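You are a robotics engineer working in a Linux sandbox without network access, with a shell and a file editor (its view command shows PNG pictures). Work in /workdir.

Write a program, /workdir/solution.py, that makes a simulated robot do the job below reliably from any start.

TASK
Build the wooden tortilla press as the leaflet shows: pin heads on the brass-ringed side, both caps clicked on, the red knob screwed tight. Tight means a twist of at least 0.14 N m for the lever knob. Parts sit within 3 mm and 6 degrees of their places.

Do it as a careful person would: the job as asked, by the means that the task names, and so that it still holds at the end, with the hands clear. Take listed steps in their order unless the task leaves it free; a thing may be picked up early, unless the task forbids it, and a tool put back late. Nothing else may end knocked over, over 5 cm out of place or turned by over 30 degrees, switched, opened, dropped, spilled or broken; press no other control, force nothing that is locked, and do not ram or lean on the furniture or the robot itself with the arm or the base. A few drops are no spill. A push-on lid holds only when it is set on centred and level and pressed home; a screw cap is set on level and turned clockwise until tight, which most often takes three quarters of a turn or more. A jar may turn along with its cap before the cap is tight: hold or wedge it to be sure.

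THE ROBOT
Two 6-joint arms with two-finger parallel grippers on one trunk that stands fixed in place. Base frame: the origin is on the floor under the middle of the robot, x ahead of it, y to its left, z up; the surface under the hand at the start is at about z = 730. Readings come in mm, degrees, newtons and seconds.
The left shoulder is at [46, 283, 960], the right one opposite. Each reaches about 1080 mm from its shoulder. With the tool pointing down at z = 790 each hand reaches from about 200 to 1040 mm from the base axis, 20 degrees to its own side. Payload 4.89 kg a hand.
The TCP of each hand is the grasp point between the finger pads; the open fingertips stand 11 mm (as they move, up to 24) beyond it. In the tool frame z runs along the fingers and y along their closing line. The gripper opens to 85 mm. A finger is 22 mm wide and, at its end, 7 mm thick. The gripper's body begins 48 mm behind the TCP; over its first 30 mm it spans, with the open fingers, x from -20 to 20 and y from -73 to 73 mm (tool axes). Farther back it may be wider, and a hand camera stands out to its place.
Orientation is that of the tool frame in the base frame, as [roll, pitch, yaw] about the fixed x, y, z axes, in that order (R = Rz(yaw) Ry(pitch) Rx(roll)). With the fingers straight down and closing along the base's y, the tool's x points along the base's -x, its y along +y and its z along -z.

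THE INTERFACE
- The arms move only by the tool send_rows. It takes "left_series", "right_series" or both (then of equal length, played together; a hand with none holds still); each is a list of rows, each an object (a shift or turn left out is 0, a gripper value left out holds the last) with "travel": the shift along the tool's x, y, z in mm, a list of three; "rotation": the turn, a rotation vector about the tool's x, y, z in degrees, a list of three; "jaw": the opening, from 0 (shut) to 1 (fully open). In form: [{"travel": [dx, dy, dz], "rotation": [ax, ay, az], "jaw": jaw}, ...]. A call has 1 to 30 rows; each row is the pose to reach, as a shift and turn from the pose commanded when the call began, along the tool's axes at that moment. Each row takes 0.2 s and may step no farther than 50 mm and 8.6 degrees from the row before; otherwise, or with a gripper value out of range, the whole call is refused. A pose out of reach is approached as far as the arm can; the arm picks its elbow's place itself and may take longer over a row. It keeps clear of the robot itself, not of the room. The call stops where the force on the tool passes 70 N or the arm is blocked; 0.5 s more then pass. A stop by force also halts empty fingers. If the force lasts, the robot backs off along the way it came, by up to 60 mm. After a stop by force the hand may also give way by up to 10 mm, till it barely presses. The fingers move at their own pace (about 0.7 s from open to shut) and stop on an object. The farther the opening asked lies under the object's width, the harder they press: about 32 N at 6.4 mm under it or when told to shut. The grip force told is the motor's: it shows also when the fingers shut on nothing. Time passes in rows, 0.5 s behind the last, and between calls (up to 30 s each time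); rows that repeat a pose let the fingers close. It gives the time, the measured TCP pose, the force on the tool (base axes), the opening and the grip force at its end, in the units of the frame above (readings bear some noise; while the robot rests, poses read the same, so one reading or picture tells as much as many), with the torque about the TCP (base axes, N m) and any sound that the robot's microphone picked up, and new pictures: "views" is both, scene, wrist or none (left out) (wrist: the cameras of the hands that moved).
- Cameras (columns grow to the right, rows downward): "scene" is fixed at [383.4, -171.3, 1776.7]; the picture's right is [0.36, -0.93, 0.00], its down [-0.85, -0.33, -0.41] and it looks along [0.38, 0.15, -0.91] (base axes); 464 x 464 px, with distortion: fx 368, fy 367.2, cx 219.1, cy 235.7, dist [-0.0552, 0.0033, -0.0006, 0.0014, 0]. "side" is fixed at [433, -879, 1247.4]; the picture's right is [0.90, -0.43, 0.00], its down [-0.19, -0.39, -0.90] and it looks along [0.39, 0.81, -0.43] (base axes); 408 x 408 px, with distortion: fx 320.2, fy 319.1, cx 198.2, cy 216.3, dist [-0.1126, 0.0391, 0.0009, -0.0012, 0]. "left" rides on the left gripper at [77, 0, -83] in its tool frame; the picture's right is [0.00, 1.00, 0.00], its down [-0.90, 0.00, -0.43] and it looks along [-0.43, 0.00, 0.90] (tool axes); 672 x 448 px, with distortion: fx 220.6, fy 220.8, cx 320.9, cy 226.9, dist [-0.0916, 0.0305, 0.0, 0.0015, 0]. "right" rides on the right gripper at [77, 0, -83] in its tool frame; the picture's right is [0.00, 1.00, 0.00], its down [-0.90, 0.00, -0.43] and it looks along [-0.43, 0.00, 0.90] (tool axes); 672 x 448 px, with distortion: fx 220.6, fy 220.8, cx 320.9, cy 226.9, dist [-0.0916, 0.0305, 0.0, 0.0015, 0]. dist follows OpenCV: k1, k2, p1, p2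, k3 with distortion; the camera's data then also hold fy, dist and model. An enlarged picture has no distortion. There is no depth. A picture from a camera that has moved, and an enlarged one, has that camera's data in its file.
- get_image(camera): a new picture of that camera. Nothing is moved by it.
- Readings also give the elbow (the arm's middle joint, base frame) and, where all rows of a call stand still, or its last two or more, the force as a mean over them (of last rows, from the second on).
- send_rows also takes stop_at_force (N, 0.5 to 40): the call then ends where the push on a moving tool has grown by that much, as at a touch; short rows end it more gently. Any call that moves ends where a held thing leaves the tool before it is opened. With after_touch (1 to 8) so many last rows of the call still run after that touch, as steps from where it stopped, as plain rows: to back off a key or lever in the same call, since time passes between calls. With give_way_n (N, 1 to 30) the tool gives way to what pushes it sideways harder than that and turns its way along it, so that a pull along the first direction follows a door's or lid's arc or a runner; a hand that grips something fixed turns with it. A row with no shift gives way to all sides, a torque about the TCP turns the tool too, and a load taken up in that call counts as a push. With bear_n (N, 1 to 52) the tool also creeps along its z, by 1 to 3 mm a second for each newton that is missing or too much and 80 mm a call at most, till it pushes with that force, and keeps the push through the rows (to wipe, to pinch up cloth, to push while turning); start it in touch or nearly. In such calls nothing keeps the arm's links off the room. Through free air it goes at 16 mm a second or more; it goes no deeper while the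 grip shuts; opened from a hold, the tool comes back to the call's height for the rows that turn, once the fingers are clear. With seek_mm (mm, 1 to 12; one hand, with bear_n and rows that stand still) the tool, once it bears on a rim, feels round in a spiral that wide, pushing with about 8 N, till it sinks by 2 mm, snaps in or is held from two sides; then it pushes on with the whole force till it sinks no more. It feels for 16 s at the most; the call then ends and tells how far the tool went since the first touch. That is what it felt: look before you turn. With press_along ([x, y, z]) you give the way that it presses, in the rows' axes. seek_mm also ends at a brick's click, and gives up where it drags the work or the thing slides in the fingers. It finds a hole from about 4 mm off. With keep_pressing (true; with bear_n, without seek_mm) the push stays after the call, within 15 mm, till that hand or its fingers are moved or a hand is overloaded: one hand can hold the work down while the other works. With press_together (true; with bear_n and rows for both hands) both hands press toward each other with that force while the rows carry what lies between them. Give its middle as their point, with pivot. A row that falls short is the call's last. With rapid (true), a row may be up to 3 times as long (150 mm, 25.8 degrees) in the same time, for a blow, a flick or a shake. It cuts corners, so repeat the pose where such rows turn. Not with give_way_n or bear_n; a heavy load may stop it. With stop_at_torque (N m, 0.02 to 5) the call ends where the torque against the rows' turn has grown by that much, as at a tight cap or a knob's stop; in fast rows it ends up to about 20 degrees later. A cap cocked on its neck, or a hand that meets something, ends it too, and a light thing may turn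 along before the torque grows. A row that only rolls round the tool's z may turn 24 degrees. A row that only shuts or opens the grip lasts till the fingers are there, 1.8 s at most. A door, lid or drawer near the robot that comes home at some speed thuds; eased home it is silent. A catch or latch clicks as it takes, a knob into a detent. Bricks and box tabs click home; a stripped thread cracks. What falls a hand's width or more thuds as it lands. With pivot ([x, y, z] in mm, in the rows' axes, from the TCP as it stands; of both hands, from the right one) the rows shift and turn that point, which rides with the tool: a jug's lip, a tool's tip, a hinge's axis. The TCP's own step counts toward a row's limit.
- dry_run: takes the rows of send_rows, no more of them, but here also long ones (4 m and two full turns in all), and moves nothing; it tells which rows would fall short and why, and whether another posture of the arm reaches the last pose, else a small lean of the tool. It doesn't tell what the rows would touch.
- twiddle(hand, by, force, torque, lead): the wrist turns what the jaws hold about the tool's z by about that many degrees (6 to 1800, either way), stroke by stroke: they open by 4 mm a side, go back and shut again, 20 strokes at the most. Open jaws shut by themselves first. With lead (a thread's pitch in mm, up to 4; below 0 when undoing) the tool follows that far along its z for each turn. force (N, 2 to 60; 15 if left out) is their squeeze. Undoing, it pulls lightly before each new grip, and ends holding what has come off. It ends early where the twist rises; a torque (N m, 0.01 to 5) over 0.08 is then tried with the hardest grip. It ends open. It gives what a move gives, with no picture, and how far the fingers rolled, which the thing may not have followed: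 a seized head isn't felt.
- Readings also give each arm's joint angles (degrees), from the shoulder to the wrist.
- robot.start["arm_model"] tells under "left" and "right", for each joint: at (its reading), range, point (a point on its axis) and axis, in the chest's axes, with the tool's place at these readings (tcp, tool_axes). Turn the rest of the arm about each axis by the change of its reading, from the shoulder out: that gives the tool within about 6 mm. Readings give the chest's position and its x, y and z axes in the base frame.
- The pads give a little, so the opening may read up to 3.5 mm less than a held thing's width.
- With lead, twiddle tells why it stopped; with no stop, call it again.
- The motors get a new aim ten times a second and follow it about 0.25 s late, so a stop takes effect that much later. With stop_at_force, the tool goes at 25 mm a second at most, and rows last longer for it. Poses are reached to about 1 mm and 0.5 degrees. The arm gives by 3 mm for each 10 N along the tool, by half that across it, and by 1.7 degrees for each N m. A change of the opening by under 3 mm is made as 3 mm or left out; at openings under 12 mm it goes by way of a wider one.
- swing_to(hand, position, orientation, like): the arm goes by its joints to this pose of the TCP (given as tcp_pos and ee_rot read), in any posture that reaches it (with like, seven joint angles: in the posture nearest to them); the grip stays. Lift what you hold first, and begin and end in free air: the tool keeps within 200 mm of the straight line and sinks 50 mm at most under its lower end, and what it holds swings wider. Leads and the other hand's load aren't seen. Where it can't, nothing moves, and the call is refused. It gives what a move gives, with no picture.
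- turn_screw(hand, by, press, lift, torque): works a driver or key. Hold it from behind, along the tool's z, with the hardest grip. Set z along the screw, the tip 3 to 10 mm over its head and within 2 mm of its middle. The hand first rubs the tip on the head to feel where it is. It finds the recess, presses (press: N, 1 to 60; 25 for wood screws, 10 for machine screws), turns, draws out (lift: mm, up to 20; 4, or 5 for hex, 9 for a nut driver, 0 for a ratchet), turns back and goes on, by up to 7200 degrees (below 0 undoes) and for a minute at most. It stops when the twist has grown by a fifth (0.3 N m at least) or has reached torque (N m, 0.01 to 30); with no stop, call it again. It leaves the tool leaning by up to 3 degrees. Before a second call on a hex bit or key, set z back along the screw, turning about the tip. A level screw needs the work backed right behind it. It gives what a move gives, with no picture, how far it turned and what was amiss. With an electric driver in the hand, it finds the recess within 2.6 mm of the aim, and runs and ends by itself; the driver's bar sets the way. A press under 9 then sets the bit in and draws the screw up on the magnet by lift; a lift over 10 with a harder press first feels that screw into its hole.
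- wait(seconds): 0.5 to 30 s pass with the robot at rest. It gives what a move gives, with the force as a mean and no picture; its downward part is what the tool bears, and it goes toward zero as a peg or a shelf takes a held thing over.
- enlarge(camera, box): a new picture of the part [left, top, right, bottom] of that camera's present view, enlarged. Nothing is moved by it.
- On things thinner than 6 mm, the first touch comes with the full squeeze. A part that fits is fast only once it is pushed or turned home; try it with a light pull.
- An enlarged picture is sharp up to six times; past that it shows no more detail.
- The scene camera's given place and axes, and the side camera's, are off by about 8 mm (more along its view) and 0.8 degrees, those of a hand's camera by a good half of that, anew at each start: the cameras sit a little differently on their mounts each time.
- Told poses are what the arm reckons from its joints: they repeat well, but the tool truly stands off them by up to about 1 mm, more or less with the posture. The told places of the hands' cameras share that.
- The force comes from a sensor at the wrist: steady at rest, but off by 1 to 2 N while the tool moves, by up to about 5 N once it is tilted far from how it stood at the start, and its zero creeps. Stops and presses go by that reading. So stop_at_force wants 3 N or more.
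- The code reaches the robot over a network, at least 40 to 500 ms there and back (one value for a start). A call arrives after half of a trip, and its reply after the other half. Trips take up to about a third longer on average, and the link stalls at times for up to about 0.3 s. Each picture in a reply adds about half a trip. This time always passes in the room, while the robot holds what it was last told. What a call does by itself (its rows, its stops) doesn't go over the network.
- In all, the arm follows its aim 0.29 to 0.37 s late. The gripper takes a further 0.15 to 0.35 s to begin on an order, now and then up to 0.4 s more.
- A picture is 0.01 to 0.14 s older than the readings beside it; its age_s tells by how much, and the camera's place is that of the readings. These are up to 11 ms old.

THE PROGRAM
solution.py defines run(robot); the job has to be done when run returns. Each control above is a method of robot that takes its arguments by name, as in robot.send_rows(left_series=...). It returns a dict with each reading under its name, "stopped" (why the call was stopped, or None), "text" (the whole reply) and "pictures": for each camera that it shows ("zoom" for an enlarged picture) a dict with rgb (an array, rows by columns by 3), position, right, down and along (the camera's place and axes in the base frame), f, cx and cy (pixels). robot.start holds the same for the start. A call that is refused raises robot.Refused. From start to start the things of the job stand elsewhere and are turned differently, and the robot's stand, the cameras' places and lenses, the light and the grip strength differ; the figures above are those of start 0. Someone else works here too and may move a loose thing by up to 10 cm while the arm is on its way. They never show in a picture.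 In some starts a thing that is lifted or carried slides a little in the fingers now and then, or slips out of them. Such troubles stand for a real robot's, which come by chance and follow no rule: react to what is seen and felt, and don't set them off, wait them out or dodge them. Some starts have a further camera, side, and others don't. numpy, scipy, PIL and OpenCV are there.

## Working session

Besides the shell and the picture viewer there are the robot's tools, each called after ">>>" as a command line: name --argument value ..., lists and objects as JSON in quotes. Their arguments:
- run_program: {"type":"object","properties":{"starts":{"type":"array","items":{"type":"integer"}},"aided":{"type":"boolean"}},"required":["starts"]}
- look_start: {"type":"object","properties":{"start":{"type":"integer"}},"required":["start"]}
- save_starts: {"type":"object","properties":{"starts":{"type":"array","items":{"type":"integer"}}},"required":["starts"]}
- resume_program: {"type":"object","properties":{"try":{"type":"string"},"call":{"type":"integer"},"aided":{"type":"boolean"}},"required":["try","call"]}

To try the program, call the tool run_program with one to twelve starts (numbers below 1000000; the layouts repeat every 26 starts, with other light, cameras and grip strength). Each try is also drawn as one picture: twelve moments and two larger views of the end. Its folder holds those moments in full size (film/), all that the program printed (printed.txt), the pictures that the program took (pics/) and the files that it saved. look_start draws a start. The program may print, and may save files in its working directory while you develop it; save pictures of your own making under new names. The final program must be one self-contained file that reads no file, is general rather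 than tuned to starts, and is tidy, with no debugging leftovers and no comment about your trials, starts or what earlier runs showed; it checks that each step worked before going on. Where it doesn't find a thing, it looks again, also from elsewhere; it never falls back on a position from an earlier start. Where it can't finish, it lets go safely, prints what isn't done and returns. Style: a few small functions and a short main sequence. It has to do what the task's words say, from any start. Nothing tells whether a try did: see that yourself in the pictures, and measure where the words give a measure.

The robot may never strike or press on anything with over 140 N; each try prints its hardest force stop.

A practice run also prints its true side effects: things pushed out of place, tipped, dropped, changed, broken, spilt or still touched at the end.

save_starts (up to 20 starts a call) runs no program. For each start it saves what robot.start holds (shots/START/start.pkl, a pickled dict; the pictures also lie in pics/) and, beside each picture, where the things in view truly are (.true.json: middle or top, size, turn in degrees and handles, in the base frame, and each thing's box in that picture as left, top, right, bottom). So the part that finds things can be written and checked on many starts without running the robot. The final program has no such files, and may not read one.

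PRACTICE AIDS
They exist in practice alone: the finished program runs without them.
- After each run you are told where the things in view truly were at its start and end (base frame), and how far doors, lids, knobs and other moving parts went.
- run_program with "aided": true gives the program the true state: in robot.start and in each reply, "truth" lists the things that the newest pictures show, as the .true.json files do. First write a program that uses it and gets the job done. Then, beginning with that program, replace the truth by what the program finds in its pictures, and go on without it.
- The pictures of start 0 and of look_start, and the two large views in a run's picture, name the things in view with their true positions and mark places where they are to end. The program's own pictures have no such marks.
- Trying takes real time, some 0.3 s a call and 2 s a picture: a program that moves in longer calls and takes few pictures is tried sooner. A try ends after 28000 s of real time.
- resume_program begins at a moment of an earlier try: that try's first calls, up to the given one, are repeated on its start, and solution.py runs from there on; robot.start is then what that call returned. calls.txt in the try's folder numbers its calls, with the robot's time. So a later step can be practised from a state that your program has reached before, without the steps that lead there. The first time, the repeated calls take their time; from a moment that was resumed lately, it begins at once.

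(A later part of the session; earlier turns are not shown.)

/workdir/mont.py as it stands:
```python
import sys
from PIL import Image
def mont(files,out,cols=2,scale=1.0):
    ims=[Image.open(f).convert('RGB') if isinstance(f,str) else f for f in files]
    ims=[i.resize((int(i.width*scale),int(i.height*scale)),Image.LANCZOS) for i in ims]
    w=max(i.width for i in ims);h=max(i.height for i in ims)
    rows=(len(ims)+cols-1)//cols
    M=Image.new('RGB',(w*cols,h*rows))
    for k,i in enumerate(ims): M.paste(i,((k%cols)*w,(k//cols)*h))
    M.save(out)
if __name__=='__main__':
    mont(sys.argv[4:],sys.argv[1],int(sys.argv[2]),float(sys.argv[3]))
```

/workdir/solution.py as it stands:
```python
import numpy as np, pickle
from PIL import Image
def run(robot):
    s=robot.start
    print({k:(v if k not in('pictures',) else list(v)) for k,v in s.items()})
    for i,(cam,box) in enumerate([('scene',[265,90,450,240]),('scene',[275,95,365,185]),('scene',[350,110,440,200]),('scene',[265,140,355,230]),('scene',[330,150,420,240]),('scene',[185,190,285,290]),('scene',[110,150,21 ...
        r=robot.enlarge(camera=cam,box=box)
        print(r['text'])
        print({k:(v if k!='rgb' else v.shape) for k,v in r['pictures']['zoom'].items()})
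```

View /workdir/v/b.png

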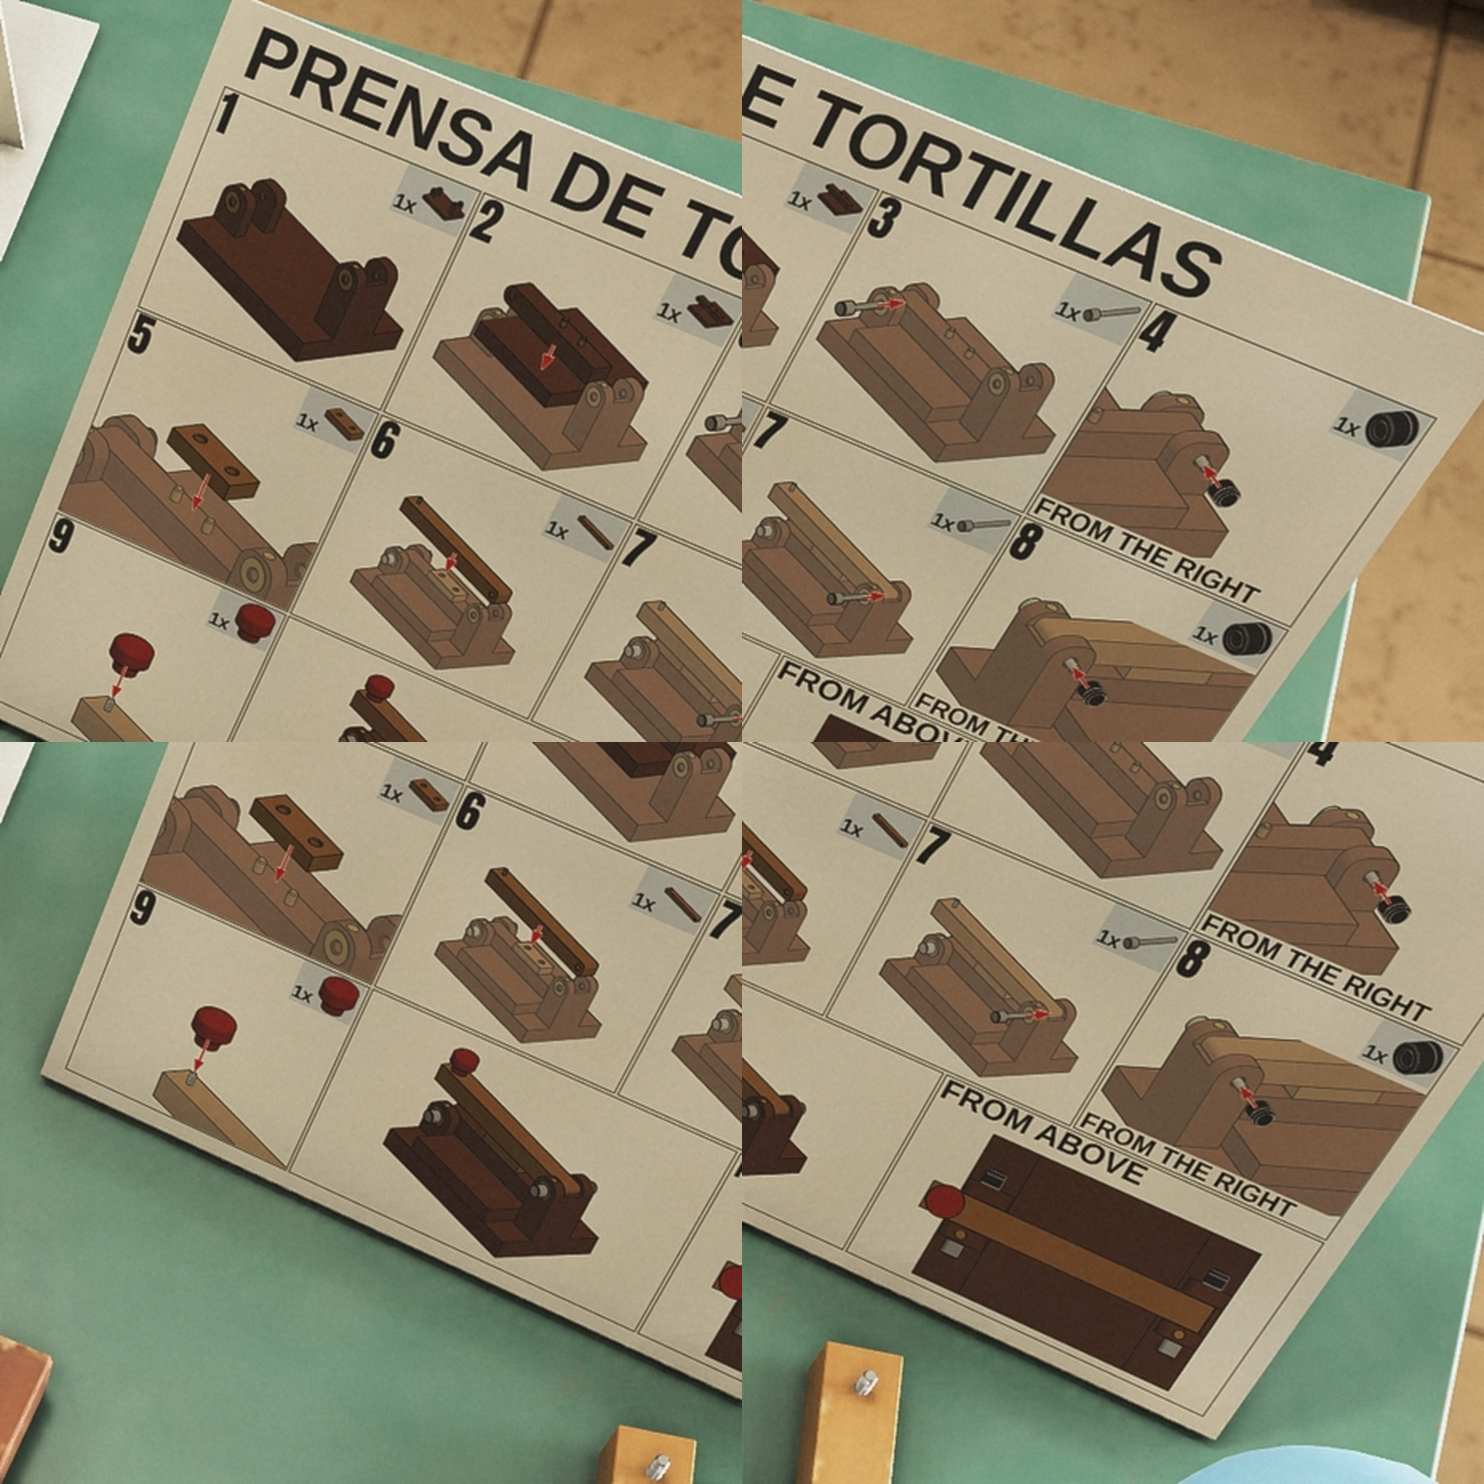

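View /workdir/v/c.png

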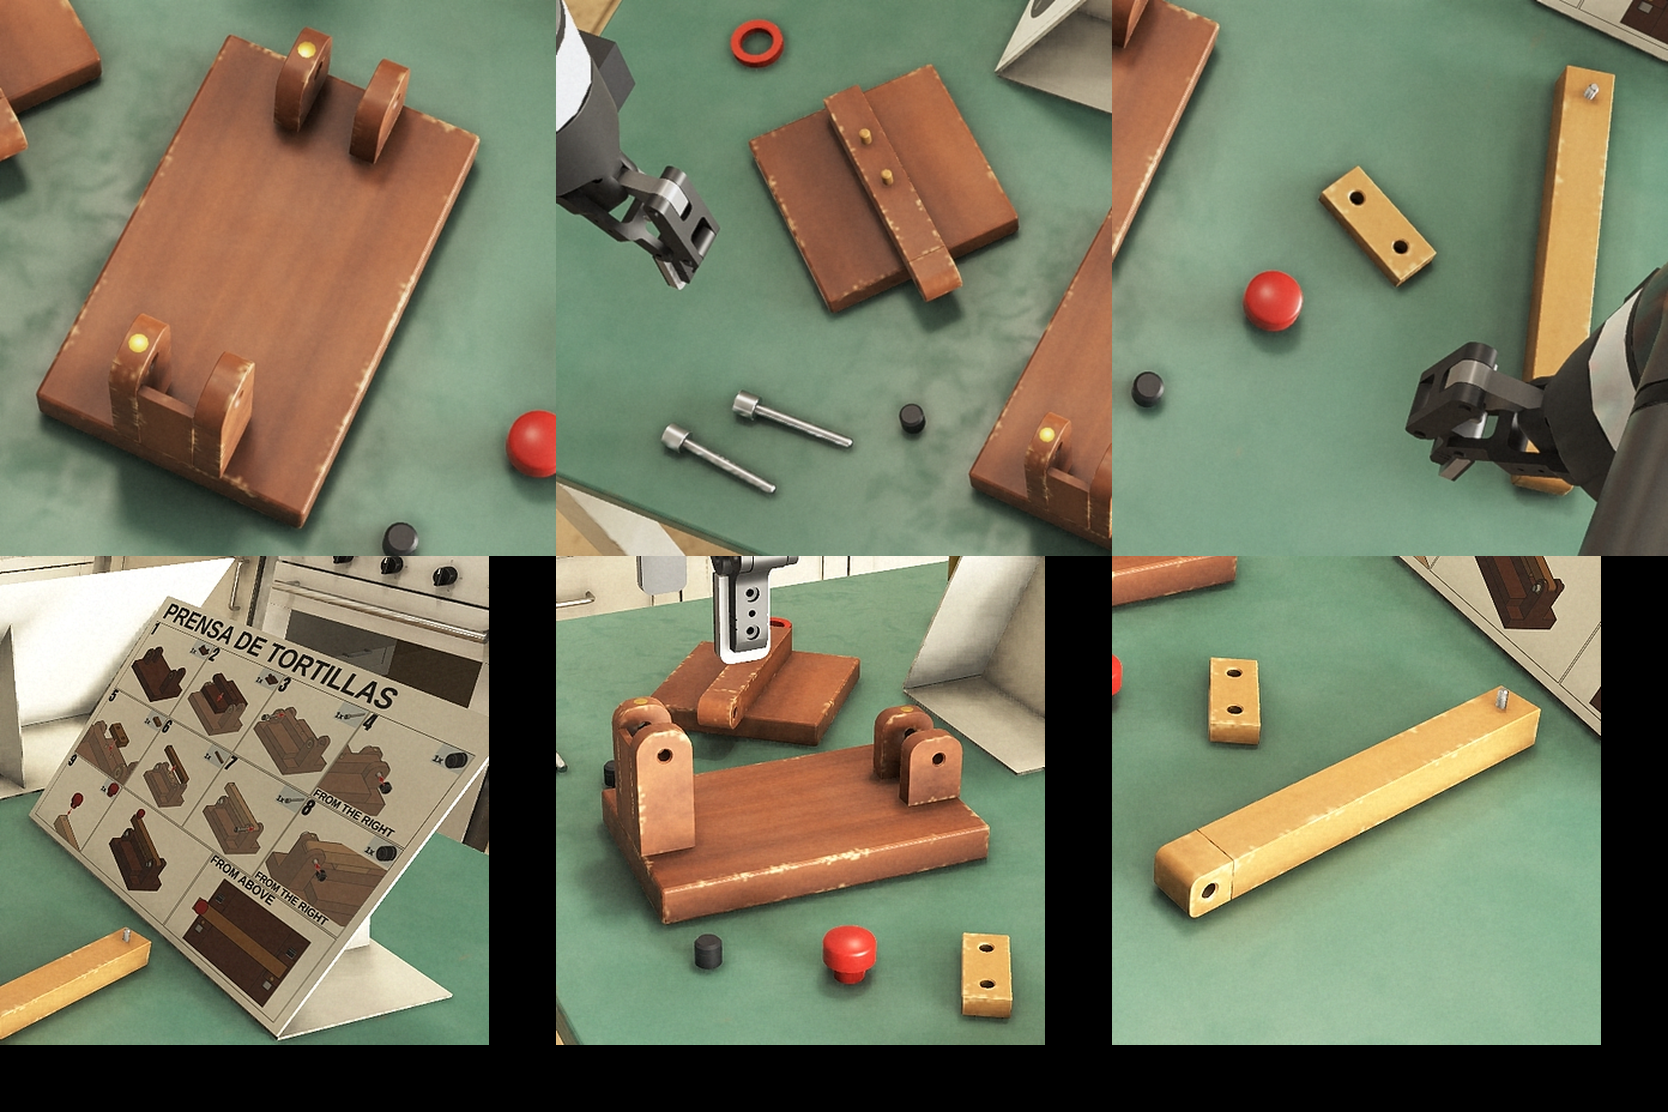

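```bash
cd /workdir; python3 mont.py v/a.png 4 1.0 $(for i in 1 2 3 4 5 6 7 8 9 10 11 12; do echo shots/$i/pics/000_scene.png; done); python3 - <<'EOF'
import json,pickle,glob
for i in range(13):
    s=pickle.load(open(f'shots/{i}/start.pkl','rb'))
    print(i,list(s['pictures']),s['left_tcp_pos'],s['right_tcp_pos'],s['chest position'],s['pictures']['scene']['position'],s['pictures']['scene']['f'],s['pictures']['scene']['rgb'].shape,s['pictures']['left']['f'],s['pictures']['left']['rgb'].shape)
    T={}
    for f in glob.glob(f'shots/{i}/pics/*.true.json'):
        for t in json.load(open(f))['things']:
            T[(t['name'],tuple(t['centre']))]=t
    for k,t in T.items(): print('   ',t['name'],t['centre'],t['size'],t['yaw'],t['tilt'],t['foot_top_z'])
EOF
```

```text
0 ['scene', 'right', 'left', 'side'] [678.1, 224.4, 1047.3] [643.8, -341.6, 1047.0] [0.1, 0.1, 960.0] [ 383.4 -171.3 1776.7] 368.0 (464, 464, 3) 220.6 (448, 672, 3)
    press base [831.0, -42.0, 790.0] [160.0, 250.0, 121.0] -94.0 0 [730.0, 851.0]
    press lid [900.0, 192.0, 759.0] [160.0, 198.0, 59.0] 139.0 0 [730.0, 789.0]
    pressure block [863.0, -262.0, 737.0] [30.0, 72.0, 14.0] 148.0 0 [730.0, 744.0]
    press lever [873.0, -376.0, 749.0] [30.0, 268.0, 38.0] -82.0 0 [730.0, 768.0]
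    hinge pin [662.0, 221.0, 737.0] [18.0, 18.0, 91.0] 7.0 94 [723.0, 751.0]
    hinge pin [709.0, 185.0, 737.0] [18.0, 18.0, 91.0] 14.0 94 [723.0, 751.0]
    lever knob [789.0, -217.0, 745.0] [34.0, 34.0, 31.0] -44.0 0 [730.0, 761.0]
    pin cap [743.0, 105.0, 738.0] [18.0, 18.0, 17.0] 86.0 0 [730.0, 747.0]
    pin cap [713.0, -165.0, 738.0] [18.0, 18.0, 17.0] 142.0 0 [730.0, 747.0]
1 ['scene', 'right', 'left', 'side'] [669.1, 128.6, 983.5] [640.0, -418.9, 1049.2] [-0.1, 0.1, 960.1] [ 199.4 -751.8 1435.5] 357.4 (464, 464, 3) 220.6 (448, 672, 3)
    press base [904.0, -103.0, 790.0] [160.0, 250.0, 121.0] -95.0 0 [730.0, 851.0]
    press lid [916.0, 192.0, 759.0] [160.0, 198.0, 59.0] -180.0 0 [730.0, 789.0]
    pressure block [822.0, -273.0, 737.0] [30.0, 72.0, 14.0] 91.0 0 [730.0, 744.0]
    press lever [972.0, -360.0, 749.0] [30.0, 268.0, 38.0] -178.0 0 [730.0, 768.0]
    hinge pin [707.0, 124.0, 737.0] [18.0, 18.0, 91.0] 12.0 94 [723.0, 751.0]
    hinge pin [803.0, 198.0, 737.0] [18.0, 18.0, 91.0] 16.0 94 [723.0, 751.0]
    lever knob [705.0, -390.0, 745.0] [34.0, 34.0, 31.0] 111.0 0 [730.0, 761.0]
    pin cap [780.0, -326.0, 738.0] [18.0, 18.0, 17.0] -159.0 0 [730.0, 747.0]
    pin cap [872.0, -360.0, 738.0] [18.0, 18.0, 17.0] -158.0 0 [730.0, 747.0]
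2 ['scene', 'right', 'left', 'side'] [545.4, 131.2, 1034.1] [501.1, -339.2, 1031.3] [0.1, -0.0, 960.0] [ 646.4 -234.8 1813.5] 377.9 (464, 464, 3) 220.6 (448, 672, 3)
    press base [833.0, -83.0, 790.0] [160.0, 250.0, 121.0] 72.0 0 [730.0, 851.0]
    press lid [931.0, 176.0, 759.0] [160.0, 198.0, 59.0] 7.0 0 [730.0, 789.0]
    pressure block [715.0, -316.0, 737.0] [30.0, 72.0, 14.0] 143.0 0 [730.0, 744.0]
    press lever [823.0, -471.0, 749.0] [30.0, 268.0, 38.0] -77.0 0 [730.0, 768.0]
    hinge pin [710.0, 98.0, 737.0] [18.0, 18.0, 91.0] 8.0 94 [723.0, 751.0]
    hinge pin [794.0, 220.0, 737.0] [18.0, 18.0, 91.0] 37.0 94 [723.0, 751.0]
    lever knob [885.0, -309.0, 745.0] [34.0, 34.0, 31.0] 32.0 0 [730.0, 761.0]
    pin cap [945.0, -262.0, 738.0] [18.0, 18.0, 17.0] 25.0 0 [730.0, 747.0]
    pin cap [1001.0, -316.0, 738.0] [18.0, 18.0, 17.0] -98.0 0 [730.0, 747.0]
3 ['scene', 'right', 'left', 'side'] [558.0, 54.9, 1074.1] [526.9, -336.9, 1074.6] [0.1, 0.0, 960.0] [ 600.6 -496.2 1760.5] 370.9 (464, 464, 3) 220.6 (448, 672, 3)
    press base [766.0, -176.0, 790.0] [160.0, 250.0, 121.0] -86.0 0 [730.0, 851.0]
    press lid [882.0, 83.0, 759.0] [160.0, 198.0, 59.0] -96.0 0 [730.0, 789.0]
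    pressure block [993.0, -160.0, 737.0] [30.0, 72.0, 14.0] 118.0 0 [730.0, 744.0]
    press lever [870.0, -473.0, 749.0] [30.0, 268.0, 38.0] 102.0 0 [730.0, 768.0]
    hinge pin [646.0, 164.0, 737.0] [18.0, 18.0, 91.0] 22.0 94 [723.0, 751.0]
    hinge pin [699.0, 138.0, 737.0] [18.0, 18.0, 91.0] 8.0 94 [723.0, 751.0]
    lever knob [881.0, -304.0, 745.0] [34.0, 34.0, 31.0] 5.0 0 [730.0, 761.0]
    pin cap [724.0, -9.0, 738.0] [18.0, 18.0, 17.0] -33.0 0 [730.0, 747.0]
    pin cap [697.0, -403.0, 738.0] [18.0, 18.0, 17.0] 137.0 0 [730.0, 747.0]
4 ['scene', 'right', 'left', 'side'] [598.1, 73.1, 989.0] [551.8, -423.2, 1027.7] [0.1, 0.1, 960.0] [ 416.2 -874.  1110.1] 384.5 (464, 464, 3) 220.6 (448, 672, 3)
    press base [826.0, -52.0, 790.0] [160.0, 250.0, 121.0] 79.0 0 [730.0, 851.0]
    press lid [971.0, 153.0, 759.0] [160.0, 198.0, 59.0] -92.0 0 [730.0, 789.0]
    pressure block [721.0, -402.0, 737.0] [30.0, 72.0, 14.0] -102.0 0 [730.0, 744.0]
    press lever [1004.0, -157.0, 749.0] [30.0, 268.0, 38.0] 179.0 0 [730.0, 768.0]
    hinge pin [713.0, 132.0, 737.0] [18.0, 18.0, 91.0] -7.0 94 [723.0, 751.0]
    hinge pin [829.0, 247.0, 737.0] [18.0, 18.0, 91.0] 23.0 94 [723.0, 751.0]
    lever knob [826.0, -293.0, 745.0] [34.0, 34.0, 31.0] 34.0 0 [730.0, 761.0]
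    pin cap [780.0, -199.0, 738.0] [18.0, 18.0, 17.0] -164.0 0 [730.0, 747.0]
    pin cap [956.0, -228.0, 738.0] [18.0, 18.0, 17.0] 30.0 0 [730.0, 747.0]
    domino box [450.0, -730.0, 775.0] [190.0, 70.0, 50.0] 4.0 0 [750.0, 800.0]
5 ['scene', 'right', 'left', 'side'] [546.7, 124.5, 1053.2] [652.8, -368.5, 1061.1] [0.1, 0.0, 959.9] [ 324.2 -839.5 1393.8] 371.4 (464, 464, 3) 220.6 (448, 672, 3)
    press base [863.0, -110.0, 790.0] [160.0, 250.0, 121.0] -96.0 0 [730.0, 851.0]
    press lid [873.0, 201.0, 759.0] [160.0, 198.0, 59.0] -177.0 0 [730.0, 789.0]
    pressure block [654.0, -103.0, 737.0] [30.0, 72.0, 14.0] -14.0 0 [730.0, 744.0]
    press lever [815.0, -518.0, 749.0] [30.0, 268.0, 38.0] -104.0 0 [730.0, 768.0]
    hinge pin [660.0, 52.0, 737.0] [18.0, 18.0, 91.0] 13.0 94 [723.0, 751.0]
    hinge pin [682.0, 160.0, 737.0] [18.0, 18.0, 91.0] -17.0 94 [723.0, 751.0]
    lever knob [912.0, -298.0, 745.0] [34.0, 34.0, 31.0] 153.0 0 [730.0, 761.0]
    pin cap [892.0, -247.0, 738.0] [18.0, 18.0, 17.0] 85.0 0 [730.0, 747.0]
    pin cap [1018.0, -250.0, 738.0] [18.0, 18.0, 17.0] -97.0 0 [730.0, 747.0]
6 ['scene', 'right', 'left', 'side'] [536.3, 164.3, 1088.1] [628.0, -410.3, 1071.0] [0.0, -0.0, 959.9] [ 668.8  833.3 1652. ] 611.5 (464, 464, 3) 220.6 (448, 672, 3)
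    press base [841.0, -168.0, 790.0] [160.0, 250.0, 121.0] 85.0 0 [730.0, 851.0]
    press lid [965.0, 88.0, 759.0] [160.0, 198.0, 59.0] -96.0 0 [730.0, 789.0]
    pressure block [857.0, -348.0, 737.0] [30.0, 72.0, 14.0] 99.0 0 [730.0, 744.0]
    press lever [916.0, -488.0, 749.0] [30.0, 268.0, 38.0] 102.0 0 [730.0, 768.0]
    hinge pin [721.0, 0.0, 737.0] [18.0, 18.0, 91.0] 42.0 94 [723.0, 751.0]
    hinge pin [778.0, 117.0, 737.0] [18.0, 18.0, 91.0] 11.0 94 [723.0, 751.0]
    lever knob [991.0, -336.0, 745.0] [34.0, 34.0, 31.0] -35.0 0 [730.0, 761.0]
    pin cap [711.0, -388.0, 738.0] [18.0, 18.0, 17.0] -128.0 0 [730.0, 747.0]
    pin cap [875.0, -46.0, 738.0] [18.0, 18.0, 17.0] -76.0 0 [730.0, 747.0]
7 ['scene', 'right', 'left', 'side'] [594.9, 83.8, 1030.2] [534.1, -378.7, 996.7] [0.1, -0.1, 960.1] [ 540.2 -428.2 1765.8] 365.7 (464, 464, 3) 220.6 (448, 672, 3)
    press base [835.0, -135.0, 790.0] [160.0, 250.0, 121.0] -91.0 0 [730.0, 851.0]
    press lid [876.0, 149.0, 759.0] [160.0, 198.0, 59.0] -98.0 0 [730.0, 789.0]
    pressure block [844.0, -275.0, 737.0] [30.0, 72.0, 14.0] -124.0 0 [730.0, 744.0]
    press lever [815.0, -405.0, 749.0] [30.0, 268.0, 38.0] -76.0 0 [730.0, 768.0]
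    hinge pin [685.0, 136.0, 737.0] [18.0, 18.0, 91.0] -1.0 94 [723.0, 751.0]
    hinge pin [738.0, 124.0, 737.0] [18.0, 18.0, 91.0] 10.0 94 [723.0, 751.0]
    lever knob [860.0, -505.0, 745.0] [34.0, 34.0, 31.0] -76.0 0 [730.0, 761.0]
    pin cap [877.0, 5.0, 738.0] [18.0, 18.0, 17.0] -120.0 0 [730.0, 747.0]
    pin cap [986.0, -408.0, 738.0] [18.0, 18.0, 17.0] 173.0 0 [730.0, 747.0]
8 ['scene', 'right', 'left', 'side'] [537.1, 159.8, 1079.9] [550.3, -401.9, 1078.7] [0.0, -0.0, 960.1] [ 498.7 -219.9 1832. ] 393.6 (464, 464, 3) 220.6 (448, 672, 3)
    press base [814.0, -79.0, 790.0] [160.0, 250.0, 121.0] -85.0 0 [730.0, 851.0]
    press lid [879.0, 158.0, 759.0] [160.0, 198.0, 59.0] 25.0 0 [730.0, 789.0]
    pressure block [820.0, -231.0, 737.0] [30.0, 72.0, 14.0] 65.0 0 [730.0, 744.0]
    press lever [765.0, -436.0, 749.0] [30.0, 268.0, 38.0] 145.0 0 [730.0, 768.0]
    hinge pin [666.0, 164.0, 737.0] [18.0, 18.0, 91.0] -16.0 94 [723.0, 751.0]
    hinge pin [736.0, 210.0, 737.0] [18.0, 18.0, 91.0] 13.0 94 [723.0, 751.0]
    lever knob [907.0, -241.0, 745.0] [34.0, 34.0, 31.0] -90.0 0 [730.0, 761.0]
    pin cap [961.0, -245.0, 738.0] [18.0, 18.0, 17.0] -15.0 0 [730.0, 747.0]
    pin cap [648.0, -260.0, 738.0] [18.0, 18.0, 17.0] -120.0 0 [730.0, 747.0]
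9 ['scene', 'right', 'left', 'side'] [558.0, 50.8, 1050.3] [675.7, -434.5, 1091.0] [-0.0, 0.1, 960.0] [  70.8 -749.8 1175.1] 373.8 (464, 464, 3) 220.6 (448, 672, 3)
    press base [850.0, -132.0, 790.0] [160.0, 250.0, 121.0] -88.0 0 [730.0, 851.0]
    press lid [906.0, 129.0, 759.0] [160.0, 198.0, 59.0] 73.0 0 [730.0, 789.0]
    pressure block [679.0, -299.0, 737.0] [30.0, 72.0, 14.0] -65.0 0 [730.0, 744.0]
    press lever [794.0, -428.0, 749.0] [30.0, 268.0, 38.0] 68.0 0 [730.0, 768.0]
    hinge pin [681.0, 146.0, 737.0] [18.0, 18.0, 91.0] 8.0 94 [723.0, 751.0]
    hinge pin [749.0, 94.0, 737.0] [18.0, 18.0, 91.0] 16.0 94 [723.0, 751.0]
    lever knob [764.0, -279.0, 745.0] [34.0, 34.0, 31.0] -38.0 0 [730.0, 761.0]
    pin cap [677.0, -148.0, 738.0] [18.0, 18.0, 17.0] -163.0 0 [730.0, 747.0]
    pin cap [795.0, -526.0, 738.0] [18.0, 18.0, 17.0] -149.0 0 [730.0, 747.0]
10 ['scene', 'right', 'left', 'side'] [560.9, 14.0, 1031.1] [506.0, -403.3, 1071.5] [0.2, -0.2, 960.0] [ 443.3 -398.9 1789.4] 413.7 (464, 464, 3) 220.6 (448, 672, 3)
    press base [796.0, -166.0, 790.0] [160.0, 250.0, 121.0] -98.0 0 [730.0, 851.0]
    press lid [889.0, 171.0, 759.0] [160.0, 198.0, 59.0] 1.0 0 [730.0, 789.0]
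    pressure block [880.0, -311.0, 737.0] [30.0, 72.0, 14.0] 88.0 0 [730.0, 744.0]
    press lever [793.0, -447.0, 749.0] [30.0, 268.0, 38.0] -89.0 0 [730.0, 768.0]
    hinge pin [684.0, 43.0, 737.0] [18.0, 18.0, 91.0] 21.0 94 [723.0, 751.0]
    hinge pin [737.0, 174.0, 737.0] [18.0, 18.0, 91.0] 42.0 94 [723.0, 751.0]
    lever knob [801.0, -553.0, 745.0] [34.0, 34.0, 31.0] 175.0 0 [730.0, 761.0]
    pin cap [736.0, -14.0, 738.0] [18.0, 18.0, 17.0] 27.0 0 [730.0, 747.0]
    pin cap [793.0, -322.0, 738.0] [18.0, 18.0, 17.0] -42.0 0 [730.0, 747.0]
11 ['scene', 'right', 'left', 'side'] [533.8, 171.3, 983.9] [558.3, -279.1, 1049.4] [0.1, 0.1, 960.1] [ 577.  -273.1 1848. ] 389.7 (464, 464, 3) 220.6 (448, 672, 3)
    press base [863.0, -56.0, 790.0] [160.0, 250.0, 121.0] -83.0 0 [730.0, 851.0]
    press lid [923.0, 189.0, 759.0] [160.0, 198.0, 59.0] -87.0 0 [730.0, 789.0]
    pressure block [887.0, -236.0, 737.0] [30.0, 72.0, 14.0] -102.0 0 [730.0, 744.0]
    press lever [769.0, -354.0, 749.0] [30.0, 268.0, 38.0] 11.0 0 [730.0, 768.0]
    hinge pin [647.0, 99.0, 737.0] [18.0, 18.0, 91.0] 15.0 94 [723.0, 751.0]
    hinge pin [696.0, 207.0, 737.0] [18.0, 18.0, 91.0] 41.0 94 [723.0, 751.0]
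    lever knob [666.0, -9.0, 745.0] [34.0, 34.0, 31.0] 64.0 0 [730.0, 761.0]
    pin cap [660.0, -167.0, 738.0] [18.0, 18.0, 17.0] -164.0 0 [730.0, 747.0]
    pin cap [973.0, -405.0, 738.0] [18.0, 18.0, 17.0] 118.0 0 [730.0, 747.0]
12 ['scene', 'right', 'left', 'side'] [549.1, 113.1, 1044.1] [466.3, -388.5, 1085.0] [0.1, 0.1, 960.1] [ 471.8 -405.  1800. ] 378.1 (464, 464, 3) 220.6 (448, 672, 3)
    press base [862.0, -127.0, 790.0] [160.0, 250.0, 121.0] 105.0 0 [730.0, 851.0]
    press lid [899.0, 135.0, 759.0] [160.0, 198.0, 59.0] -89.0 0 [730.0, 789.0]
    pressure block [719.0, -306.0, 737.0] [30.0, 72.0, 14.0] -147.0 0 [730.0, 744.0]
    press lever [857.0, -472.0, 749.0] [30.0, 268.0, 38.0] -50.0 0 [730.0, 768.0]
    hinge pin [663.0, 85.0, 737.0] [18.0, 18.0, 91.0] 37.0 94 [723.0, 751.0]
    hinge pin [726.0, 95.0, 737.0] [18.0, 18.0, 91.0] 3.0 94 [723.0, 751.0]
    lever knob [673.0, -400.0, 745.0] [34.0, 34.0, 31.0] -129.0 0 [730.0, 761.0]
    pin cap [866.0, -333.0, 738.0] [18.0, 18.0, 17.0] -80.0 0 [730.0, 747.0]
    pin cap [819.0, -346.0, 738.0] [18.0, 18.0, 17.0] 86.0 0 [730.0, 747.0]
```

View /workdir/v/a.png

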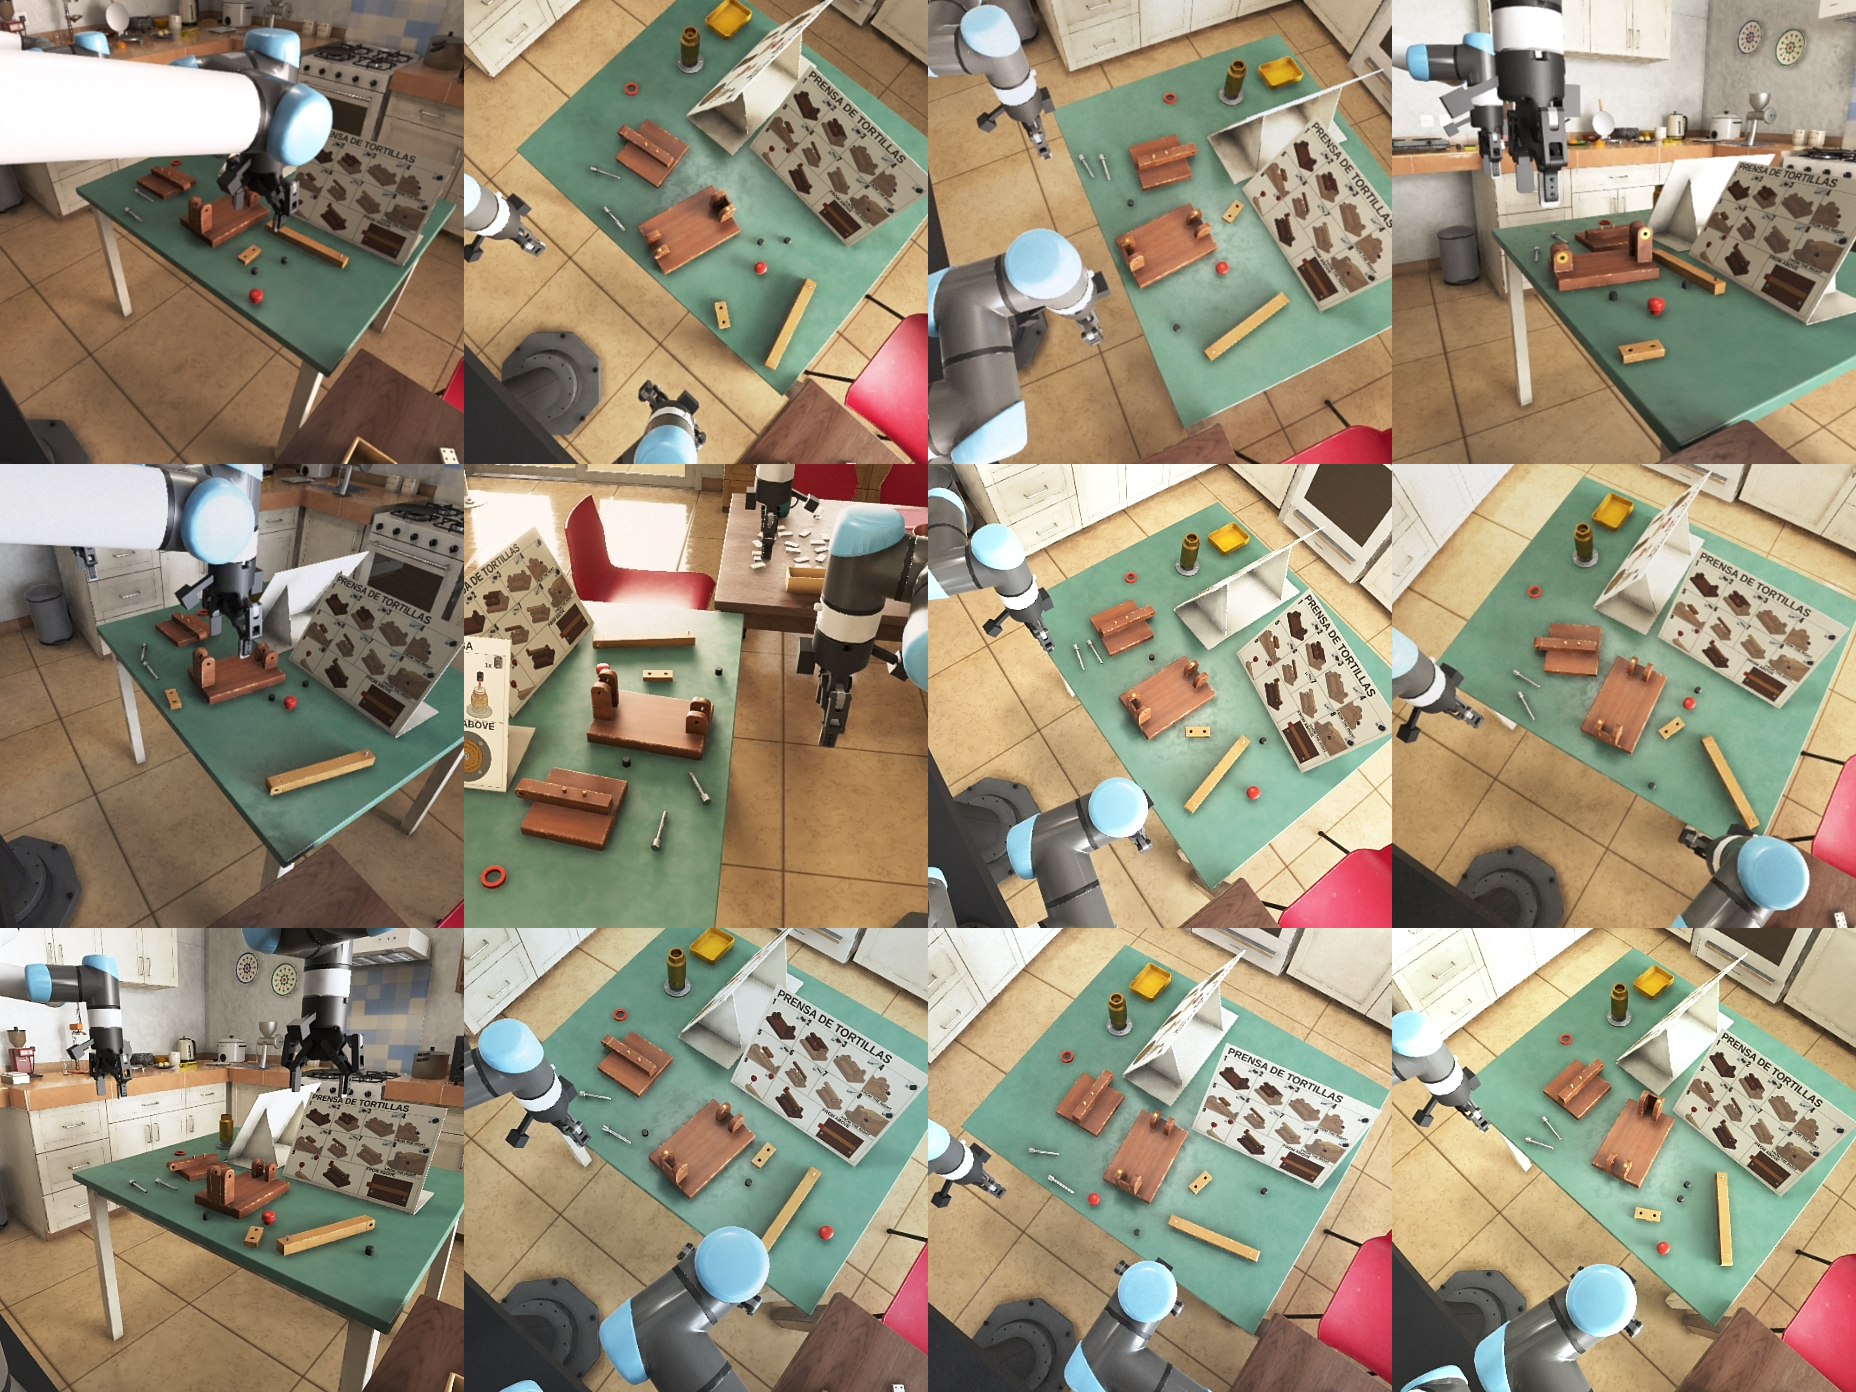

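```bash
mkdir -p /workdir/src /workdir/exp; cd /workdir; cat > exp/lib0.py <<'EOF'
import numpy as np, pickle, time, cv2
from scipy.spatial.transform import Rotation as Rot
np.set_printoptions(precision=2, suppress=True, linewidth=160)
UP=np.array([0,0,1.])
def unit(v):
    v=np.asarray(v,float); return v/np.linalg.norm(v)
def pose(p=(0,0,0),R=np.eye(3)):
    T=np.eye(4); T[:3,:3]=R; T[:3,3]=p; return T
def turn(axis,deg): return Rot.from_rotvec(unit(axis)*np.radians(deg)).as_matrix()
def flat(x,y,z,yaw): return pose((x,y,z),turn(UP,yaw))
def inv(T): return pose(-T[:3,:3].T@T[:3,3],T[:3,:3].T)
def shifted(T,v): return pose(T[:3,3]+v,T[:3,:3])
def tool(az,tilt):
    "camera side faces azimuth az; tilt>0 lifts the camera side"
    return turn(UP,az)@np.diag([1.,-1,-1])@turn((0,1,0),tilt)
MIR=np.diag([1.,-1,1,1])
def ik(side,T):
    if side=='right': T=MIR@T@MIR
    x,z=T[:3,0],T[:3,2]
    W=T[:3,3]-242*z-(60,420,960)
    h=np.arctan2(W[1],W[0])+np.arcsin(134/np.hypot(W[0],W[1]))
    e=np.array([np.cos(h),np.sin(h),0]); n=np.array([-e[1],e[0],0])
    u=unit(np.cross(z,n)); P=W-100*u; r=P@e; d=np.hypot(r,P[2])
    c=(d*d-425**2-392**2)/(2*425*392)
    if c>1: return None
    el=np.arccos(c); sh=np.arctan2(r,P[2])-np.arctan2(392*np.sin(el),425+392*c)
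    phi=np.arctan2(u@e,u[2])
    return np.degrees([-h,sh,el,sh+el+np.pi/2-phi,np.pi/2+np.arcsin(z@n),np.arctan2(np.cross(-u,x)@-z,-u@x)])
def fk(side,q):
    h,sh,el,w1,w2,w3=np.radians(q); h=-h
    e=np.array([np.cos(h),np.sin(h),0]); n=np.array([-e[1],e[0],0])
    d=lambda a:np.sin(a)*e+np.cos(a)*UP
    u=d(sh+el+np.pi/2-w1)
    W=np.array((60,420,960))+425*d(sh)+392*d(sh+el)-134*n+100*u
    z=-np.cos(w2)*n+np.sin(w2)*np.cross(n,u)
    x=turn(-z,np.degrees(w3))@-u
    T=pose(W+242*z,np.c_[x,np.cross(z,x),z])
    return MIR@T@MIR if side=='right' else T
MOUNT=pose((76.6,0,-83.1),np.c_[(0,1,0),(-.9018,0,-.4322),(-.4322,0,.9018)])
class Hand:
    def __init__(s,robot,side,log):
        s.robot,s.side,s.log=robot,side,log; s.read(robot.start)
    def read(s,r):
        s.r=r; s.T=pose(r[s.side+'_tcp_pos'],Rot.from_euler('xyz',r[s.side+'_ee_rot'],degrees=True).as_matrix())
        s.w=r[s.side+'_grip_width']; s.F=np.array(r[s.side+'_force']); return r
    def rows(s,poses,jaw=None,**k):
        rows=[]
        for T in poses:
            D=inv(s.T)@T
            row=dict(travel=[float(v) for v in D[:3,3]],rotation=[float(v) for v in Rot.from_matrix(D[:3,:3]).as_rotvec(degrees=True)])
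            if jaw is not None: row['jaw']=jaw
            rows.append(row)
        return s.read(s.robot.send_rows(**{s.side+'_series':rows},**k))
    def line(s,T,step=35,deg=6,**k):
        D=inv(s.T)@T; rv=Rot.from_matrix(D[:3,:3]).as_rotvec()
        n=int(max(1,np.ceil(np.linalg.norm(D[:3,3])/step),np.ceil(np.degrees(np.linalg.norm(rv))/deg)))
        P=[s.T@pose(D[:3,3]*t,Rot.from_rotvec(rv*t).as_matrix()) for t in np.arange(1,n+1)/n]
        return s.follow(P,**k)
    def follow(s,P,**k):
        for i in range(0,len(P),24):
            r=s.rows(P[i:i+24],**k)
            if r['stopped']: print('STOP',r['stopped']); break
        return r
    def go(s,T,z=None):
        if z is not None:
            if s.T[2,3]<z-1: s.line(shifted(s.T,UP*(z-s.T[2,3])))
            s.go(shifted(T,UP*max(0,z-T[2,3]))); return s.line(T)
        a,b=ik(s.side,s.T),ik(s.side,T)
        assert b is not None and abs(b[5])<174,(b,T)
        n=int(max(np.linalg.norm(T[:3,3]-s.T[:3,3])/35,np.abs(a-b).sum()/7,1))+1
        P=[pose(s.T[:3,3]*(1-t)+T[:3,3]*t,fk(s.side,a*(1-t)+b*t)[:3,:3]) for t in np.arange(1,n+1)/n]
        return s.follow(P)
    def jaw(s,mm): return s.rows([s.T],jaw=float(np.clip(mm/85,0,1)))
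    def keep(s,p,tag):
        s.log.append(dict(p,tag=tag,side=s.side,T=s.T.copy(),w=s.w)); return p
    def shot(s,tag=''): return s.keep(s.robot.get_image(camera=s.side)['pictures'][s.side],tag)
    def zoomat(s,P,k,tag=''):
        c=(inv(s.T@MOUNT)@np.r_[P,1])[:3]; x=c[:2]/c[2]; r2=x@x
        uv=x*(1-.0916*r2+.0305*r2*r2)*220.6+(320.9,226.9)
        return s.zoom(uv,k,tag)
    def zoom(s,uv,k,tag=''):
        h=np.array([336,224])/k; uv=np.clip(uv,h,(672,448)-h)
        return s.keep(s.robot.enlarge(camera=s.side,box=[int(v) for v in np.r_[uv-h,uv+h]])['pictures']['zoom'],tag)
def viewpose(P,az,tilt,dist,off=(0,-.15)):
    R=tool(az,tilt); C=pose((0,0,0),R)@MOUNT
    ray=C[:3,:3]@unit([off[0],off[1],1])
    return pose(np.asarray(P)-dist*ray-C[:3,3],R)
def thing(truth,name,i=0):
    t=[t for t in truth if t['name']==name][i]; return flat(*t['centre'][:2],730,t['yaw'])
def at(T,p): return T[:3,:3]@np.asarray(p,float)+T[:3,3]
EOF
cat > exp/e1.py <<'EOF'
def run(robot):
    log=[]; L=Hand(robot,'left',log); R=Hand(robot,'right',log); tr=robot.start['truth']
    t0=time.time()
    for h in (L,R):
        print(ik(h.side,h.T),robot.start[h.side+'_joint angles'],np.abs(fk(h.side,ik(h.side,h.T))-h.T).max())
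    B=thing(tr,'press base'); lid=thing(tr,'press lid'); lev=thing(tr,'press lever'); blk=thing(tr,'pressure block')
    def view(h,P,az,tilt,dist,zs,tag):
        T=viewpose(P,az,tilt,dist)
        q=ik(h.side,T)
        if q is None or abs(q[5])>172 or T[2,3]<850: print('skip',tag,q,T[:3,3]); return
        h.go(T,930); print(tag,(inv(T)@h.T)[:3,3],ik(h.side,h.T),h.r[h.side+'_joint angles'],time.time()-t0)
        h.shot(tag)
        for Q,k in zs: h.zoomat(Q,k,tag)
    homeL,homeR=L.T.copy(),R.T.copy()
    tall,low=at(B,(0,-105,90)),at(B,(0,105,55)); mid=at(B,(0,0,40))
    zb=[(mid,2),(tall,5),(low,5)]
    view(L,mid,90,-35,330,zb,'baseL')
    view(L,mid,150,-20,300,zb,'baseL2')
    view(L,mid,180,0,300,zb,'baseL3')
    view(L,mid,80,20,300,zb,'baseL4')
    c=at(lid,(0,0,30))
    for az,t in ((140,-35),(180,0),(100,15),(220,-25)): view(L,c,az,t,260,[(c,2.3),(at(lid,(0,85,35)),6)],'lid')
    c=at(thing(tr,'hinge pin',1),(0,0,7)); cap=at(thing(tr,'pin cap',0),(0,0,8))
    for az,t in ((194,15),(194,-25),(100,0)): view(L,c,az,t,250,[(c,6),(cap,6)],'pin')
    L.go(homeL,950)
    view(R,mid,-95,-35,330,zb,'baseR')
    view(R,mid,-150,-20,300,zb,'baseR2')
    view(R,mid,-80,20,300,zb,'baseR4')
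    kn=at(thing(tr,'lever knob'),(0,0,15))
    for az,t in ((-90,-35),(180,10),(-150,-30),(120,0)):
        view(R,at(lev,(0,0,20)),az,t,270,[(at(lev,(0,0,20)),1.7),(at(lev,(0,120,30)),6),(at(lev,(0,-120,15)),6),(at(blk,(0,0,7)),6),(kn,6)],'lever')
    R.go(homeR,950)
    pickle.dump(log,open('log.pkl','wb'))
    print('time',time.time()-t0)
EOF
cat exp/lib0.py exp/e1.py > solution.py; python3 - <<'EOF'
exec(open('/workdir/exp/lib0.py').read())
print(tool(180,0), tool(180,20)); 
T=pose((678.1,224.4,1047.3),tool(180,0)); print(ik('left',T), fk('left',ik('left',T)))
T=pose((678.1,-224.4,847.3),tool(120,30)); print(ik('right',T), fk('right',ik('right',T))-T)
EOF
```

```text
[[-1.  0.  0.]
 [ 0.  1.  0.]
 [ 0.  0. -1.]] [[-0.94  0.   -0.34]
 [ 0.    1.    0.  ]
 [ 0.34  0.   -0.94]]
[  5.63  20.44  79.69 100.13  90.     5.63] [[  -1.     0.     0.   678.1]
 [   0.     1.    -0.   224.4]
 [  -0.    -0.    -1.  1047.3]
 [   0.     0.     0.     1. ]]
[ -3.66  35.95  87.61 105.81  65.41  52.44] [[-0.  0.  0.  0.]
 [-0.  0.  0.  0.]
 [ 0.  0.  0. -0.]
 [ 0.  0.  0.  0.]]
```

>>> run_program --starts '[0]' --aided true

```text
start 0: the program ran to its end; ended at 139 s after 110 calls; force stops 0; side effects: none; picture: runs/003_start0/film.png
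truly, at the start (base frame, mm): press base middle [831.0, -42.0, 790.0], turned -94.0 degrees; press lid middle [900.0, 192.0, 759.0], turned 139.0 degrees; pressure block middle [863.0, -262.0, 737.0], turned 148.0 degrees; press lever middle [873.0, -376.0, 749.0], turned -82.0 degrees; hinge pin middle [662.0, 221.0, 737.0], turned 7.0 degrees; hinge pin middle [709.0, 185.0, 737.0], turned 14.0 degrees; lever knob middle [789.0, -217.0, 745.0], turned -44.0 degrees; pin cap middle [743.0, 105.0, 738.0], turned 86.0 degrees; pin cap middle [713.0, -165.0, 738.0], turned 142.0 degrees
truly, at the end (base frame, mm): press base middle [831.0, -42.0, 790.0], turned -94.0 degrees; press lid middle [900.0, 192.0, 759.0], turned 139.0 degrees; pressure block middle [863.0, -262.0, 737.0], turned 148.0 degrees; press lever middle [873.0, -376.0, 749.0], turned -82.0 degrees; hinge pin middle [662.0, 221.0, 737.0], turned 7.0 degrees; hinge pin middle [709.0, 185.0, 737.0], turned 14.0 degrees; lever knob middle [789.0, -217.0, 745.0], turned -44.0 degrees; pin cap middle [743.0, 105.0, 738.0], turned 86.0 degrees; pin cap middle [713.0, -165.0, 738.0], turned 142.0 degrees
[  5.63  20.44  79.69 100.13  90.     5.63] [5.6, 20.4, 0.0, 79.7, 100.1, 90.0, 5.6] 2.2737367544323206e-13
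[ -5.5   12.39  90.3  102.69  90.    -5.5 ] [-5.5, 12.4, 0.0, 90.3, 102.7, 90.0, -5.5] 2.2737367544323206e-13
baseL [ 0.15  0.1  -0.12] [  2.86  45.71  61.07 108.58  54.94 -86.87] [2.9, 45.7, 0.0, 61.0, 108.5, 55.0, -86.9] 9.80372428894043
baseL2 [-0.27 -0.1   0.7 ] [ 20.75  38.46  72.89 131.25  87.13  -8.41] [20.8, 38.4, 0.0, 72.9, 131.2, 87.2, -8.4] 26.525863885879517
skip baseL3 None [819.51 -42.   973.68]
skip baseL4 None [820.78 -99.97 965.33]
lid [-0.65 -0.06 -0.07] [ -4.87  37.51  91.68 155.68  66.09 -39.4 ] [-4.9, 37.5, 0.0, 91.7, 155.7, 66.1, -39.4] 40.47989630699158
lid [-1.65  0.   -0.66] [ 6.4  60.7  29.25 89.82 90.29  6.4 ] [6.4, 60.7, 0.0, 29.2, 89.8, 90.3, 6.4] 58.55101299285889
skip lid None [907.48 149.59 919.74]
lid [ 0.94  0.05 -0.71] [ 15.78  47.06  64.85 127.02 110.41  52.7 ] [15.8, 47.1, 0.0, 64.8, 126.9, 110.4, 52.8] 73.53847670555115
pin [ 0.06 -0.12 -0.35] [ 5.6  44.52 62.96 93.3  84.75 18.78] [5.6, 44.5, 0.0, 63.0, 93.4, 84.8, 18.7] 88.49411201477051
pin [-0.13 -0.35  0.53] [ 15.59  25.29 110.97 158.29 102.14  27.25] [15.6, 25.3, 0.0, 111.0, 158.3, 102.1, 27.2] 105.67854690551758
pin [ 0.13  0.07 -0.72] [  8.9   32.86  84.76 117.77  89.84 -71.  ] [8.9, 32.9, 0.0, 84.8, 117.8, 89.9, -71.0] 122.05231618881226
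baseR [ 0.37  0.61 -0.03] [ -3.41  39.86  71.4  112.62  54.92 -87.92] [-3.4, 39.8, 0.0, 71.4, 112.6, 54.9, -87.9] 144.92652368545532
baseR2 [-0.09  0.16  0.31] [ 14.14  33.27  81.28 133.54  84.68 -15.07] [14.1, 33.2, 0.0, 81.3, 133.5, 84.7, -15.1] 160.25479817390442
skip baseR4 None [820.78  15.97 965.33]
lever [-0.5  -0.5   0.12] [ -22.83   55.01   47.85   87.49   58.05 -117.45] [-22.8, 55.1, 0.0, 47.8, 87.4, 58.1, -117.4] 177.40772676467896
lever [-0.09  0.3   0.2 ] [-5.77 65.19 18.97 74.14 91.29 -5.58] [-5.8, 65.1, 0.0, 19.2, 74.2, 91.3, -5.6] 197.46177697181702
lever [-0.24 -0.38 -0.65] [-17.78  31.54  97.63 150.29  68.33 -43.7 ] [-17.8, 31.6, 0.0, 97.6, 150.4, 68.3, -43.7] 216.76038193702698
lever [-0.13  0.78  0.2 ] [ -6.29  48.54  52.37 100.67  89.68  53.51] [-6.3, 48.5, 0.0, 52.4, 100.7, 89.7, 53.5] 240.23354601860046
time 257.69961881637573
```

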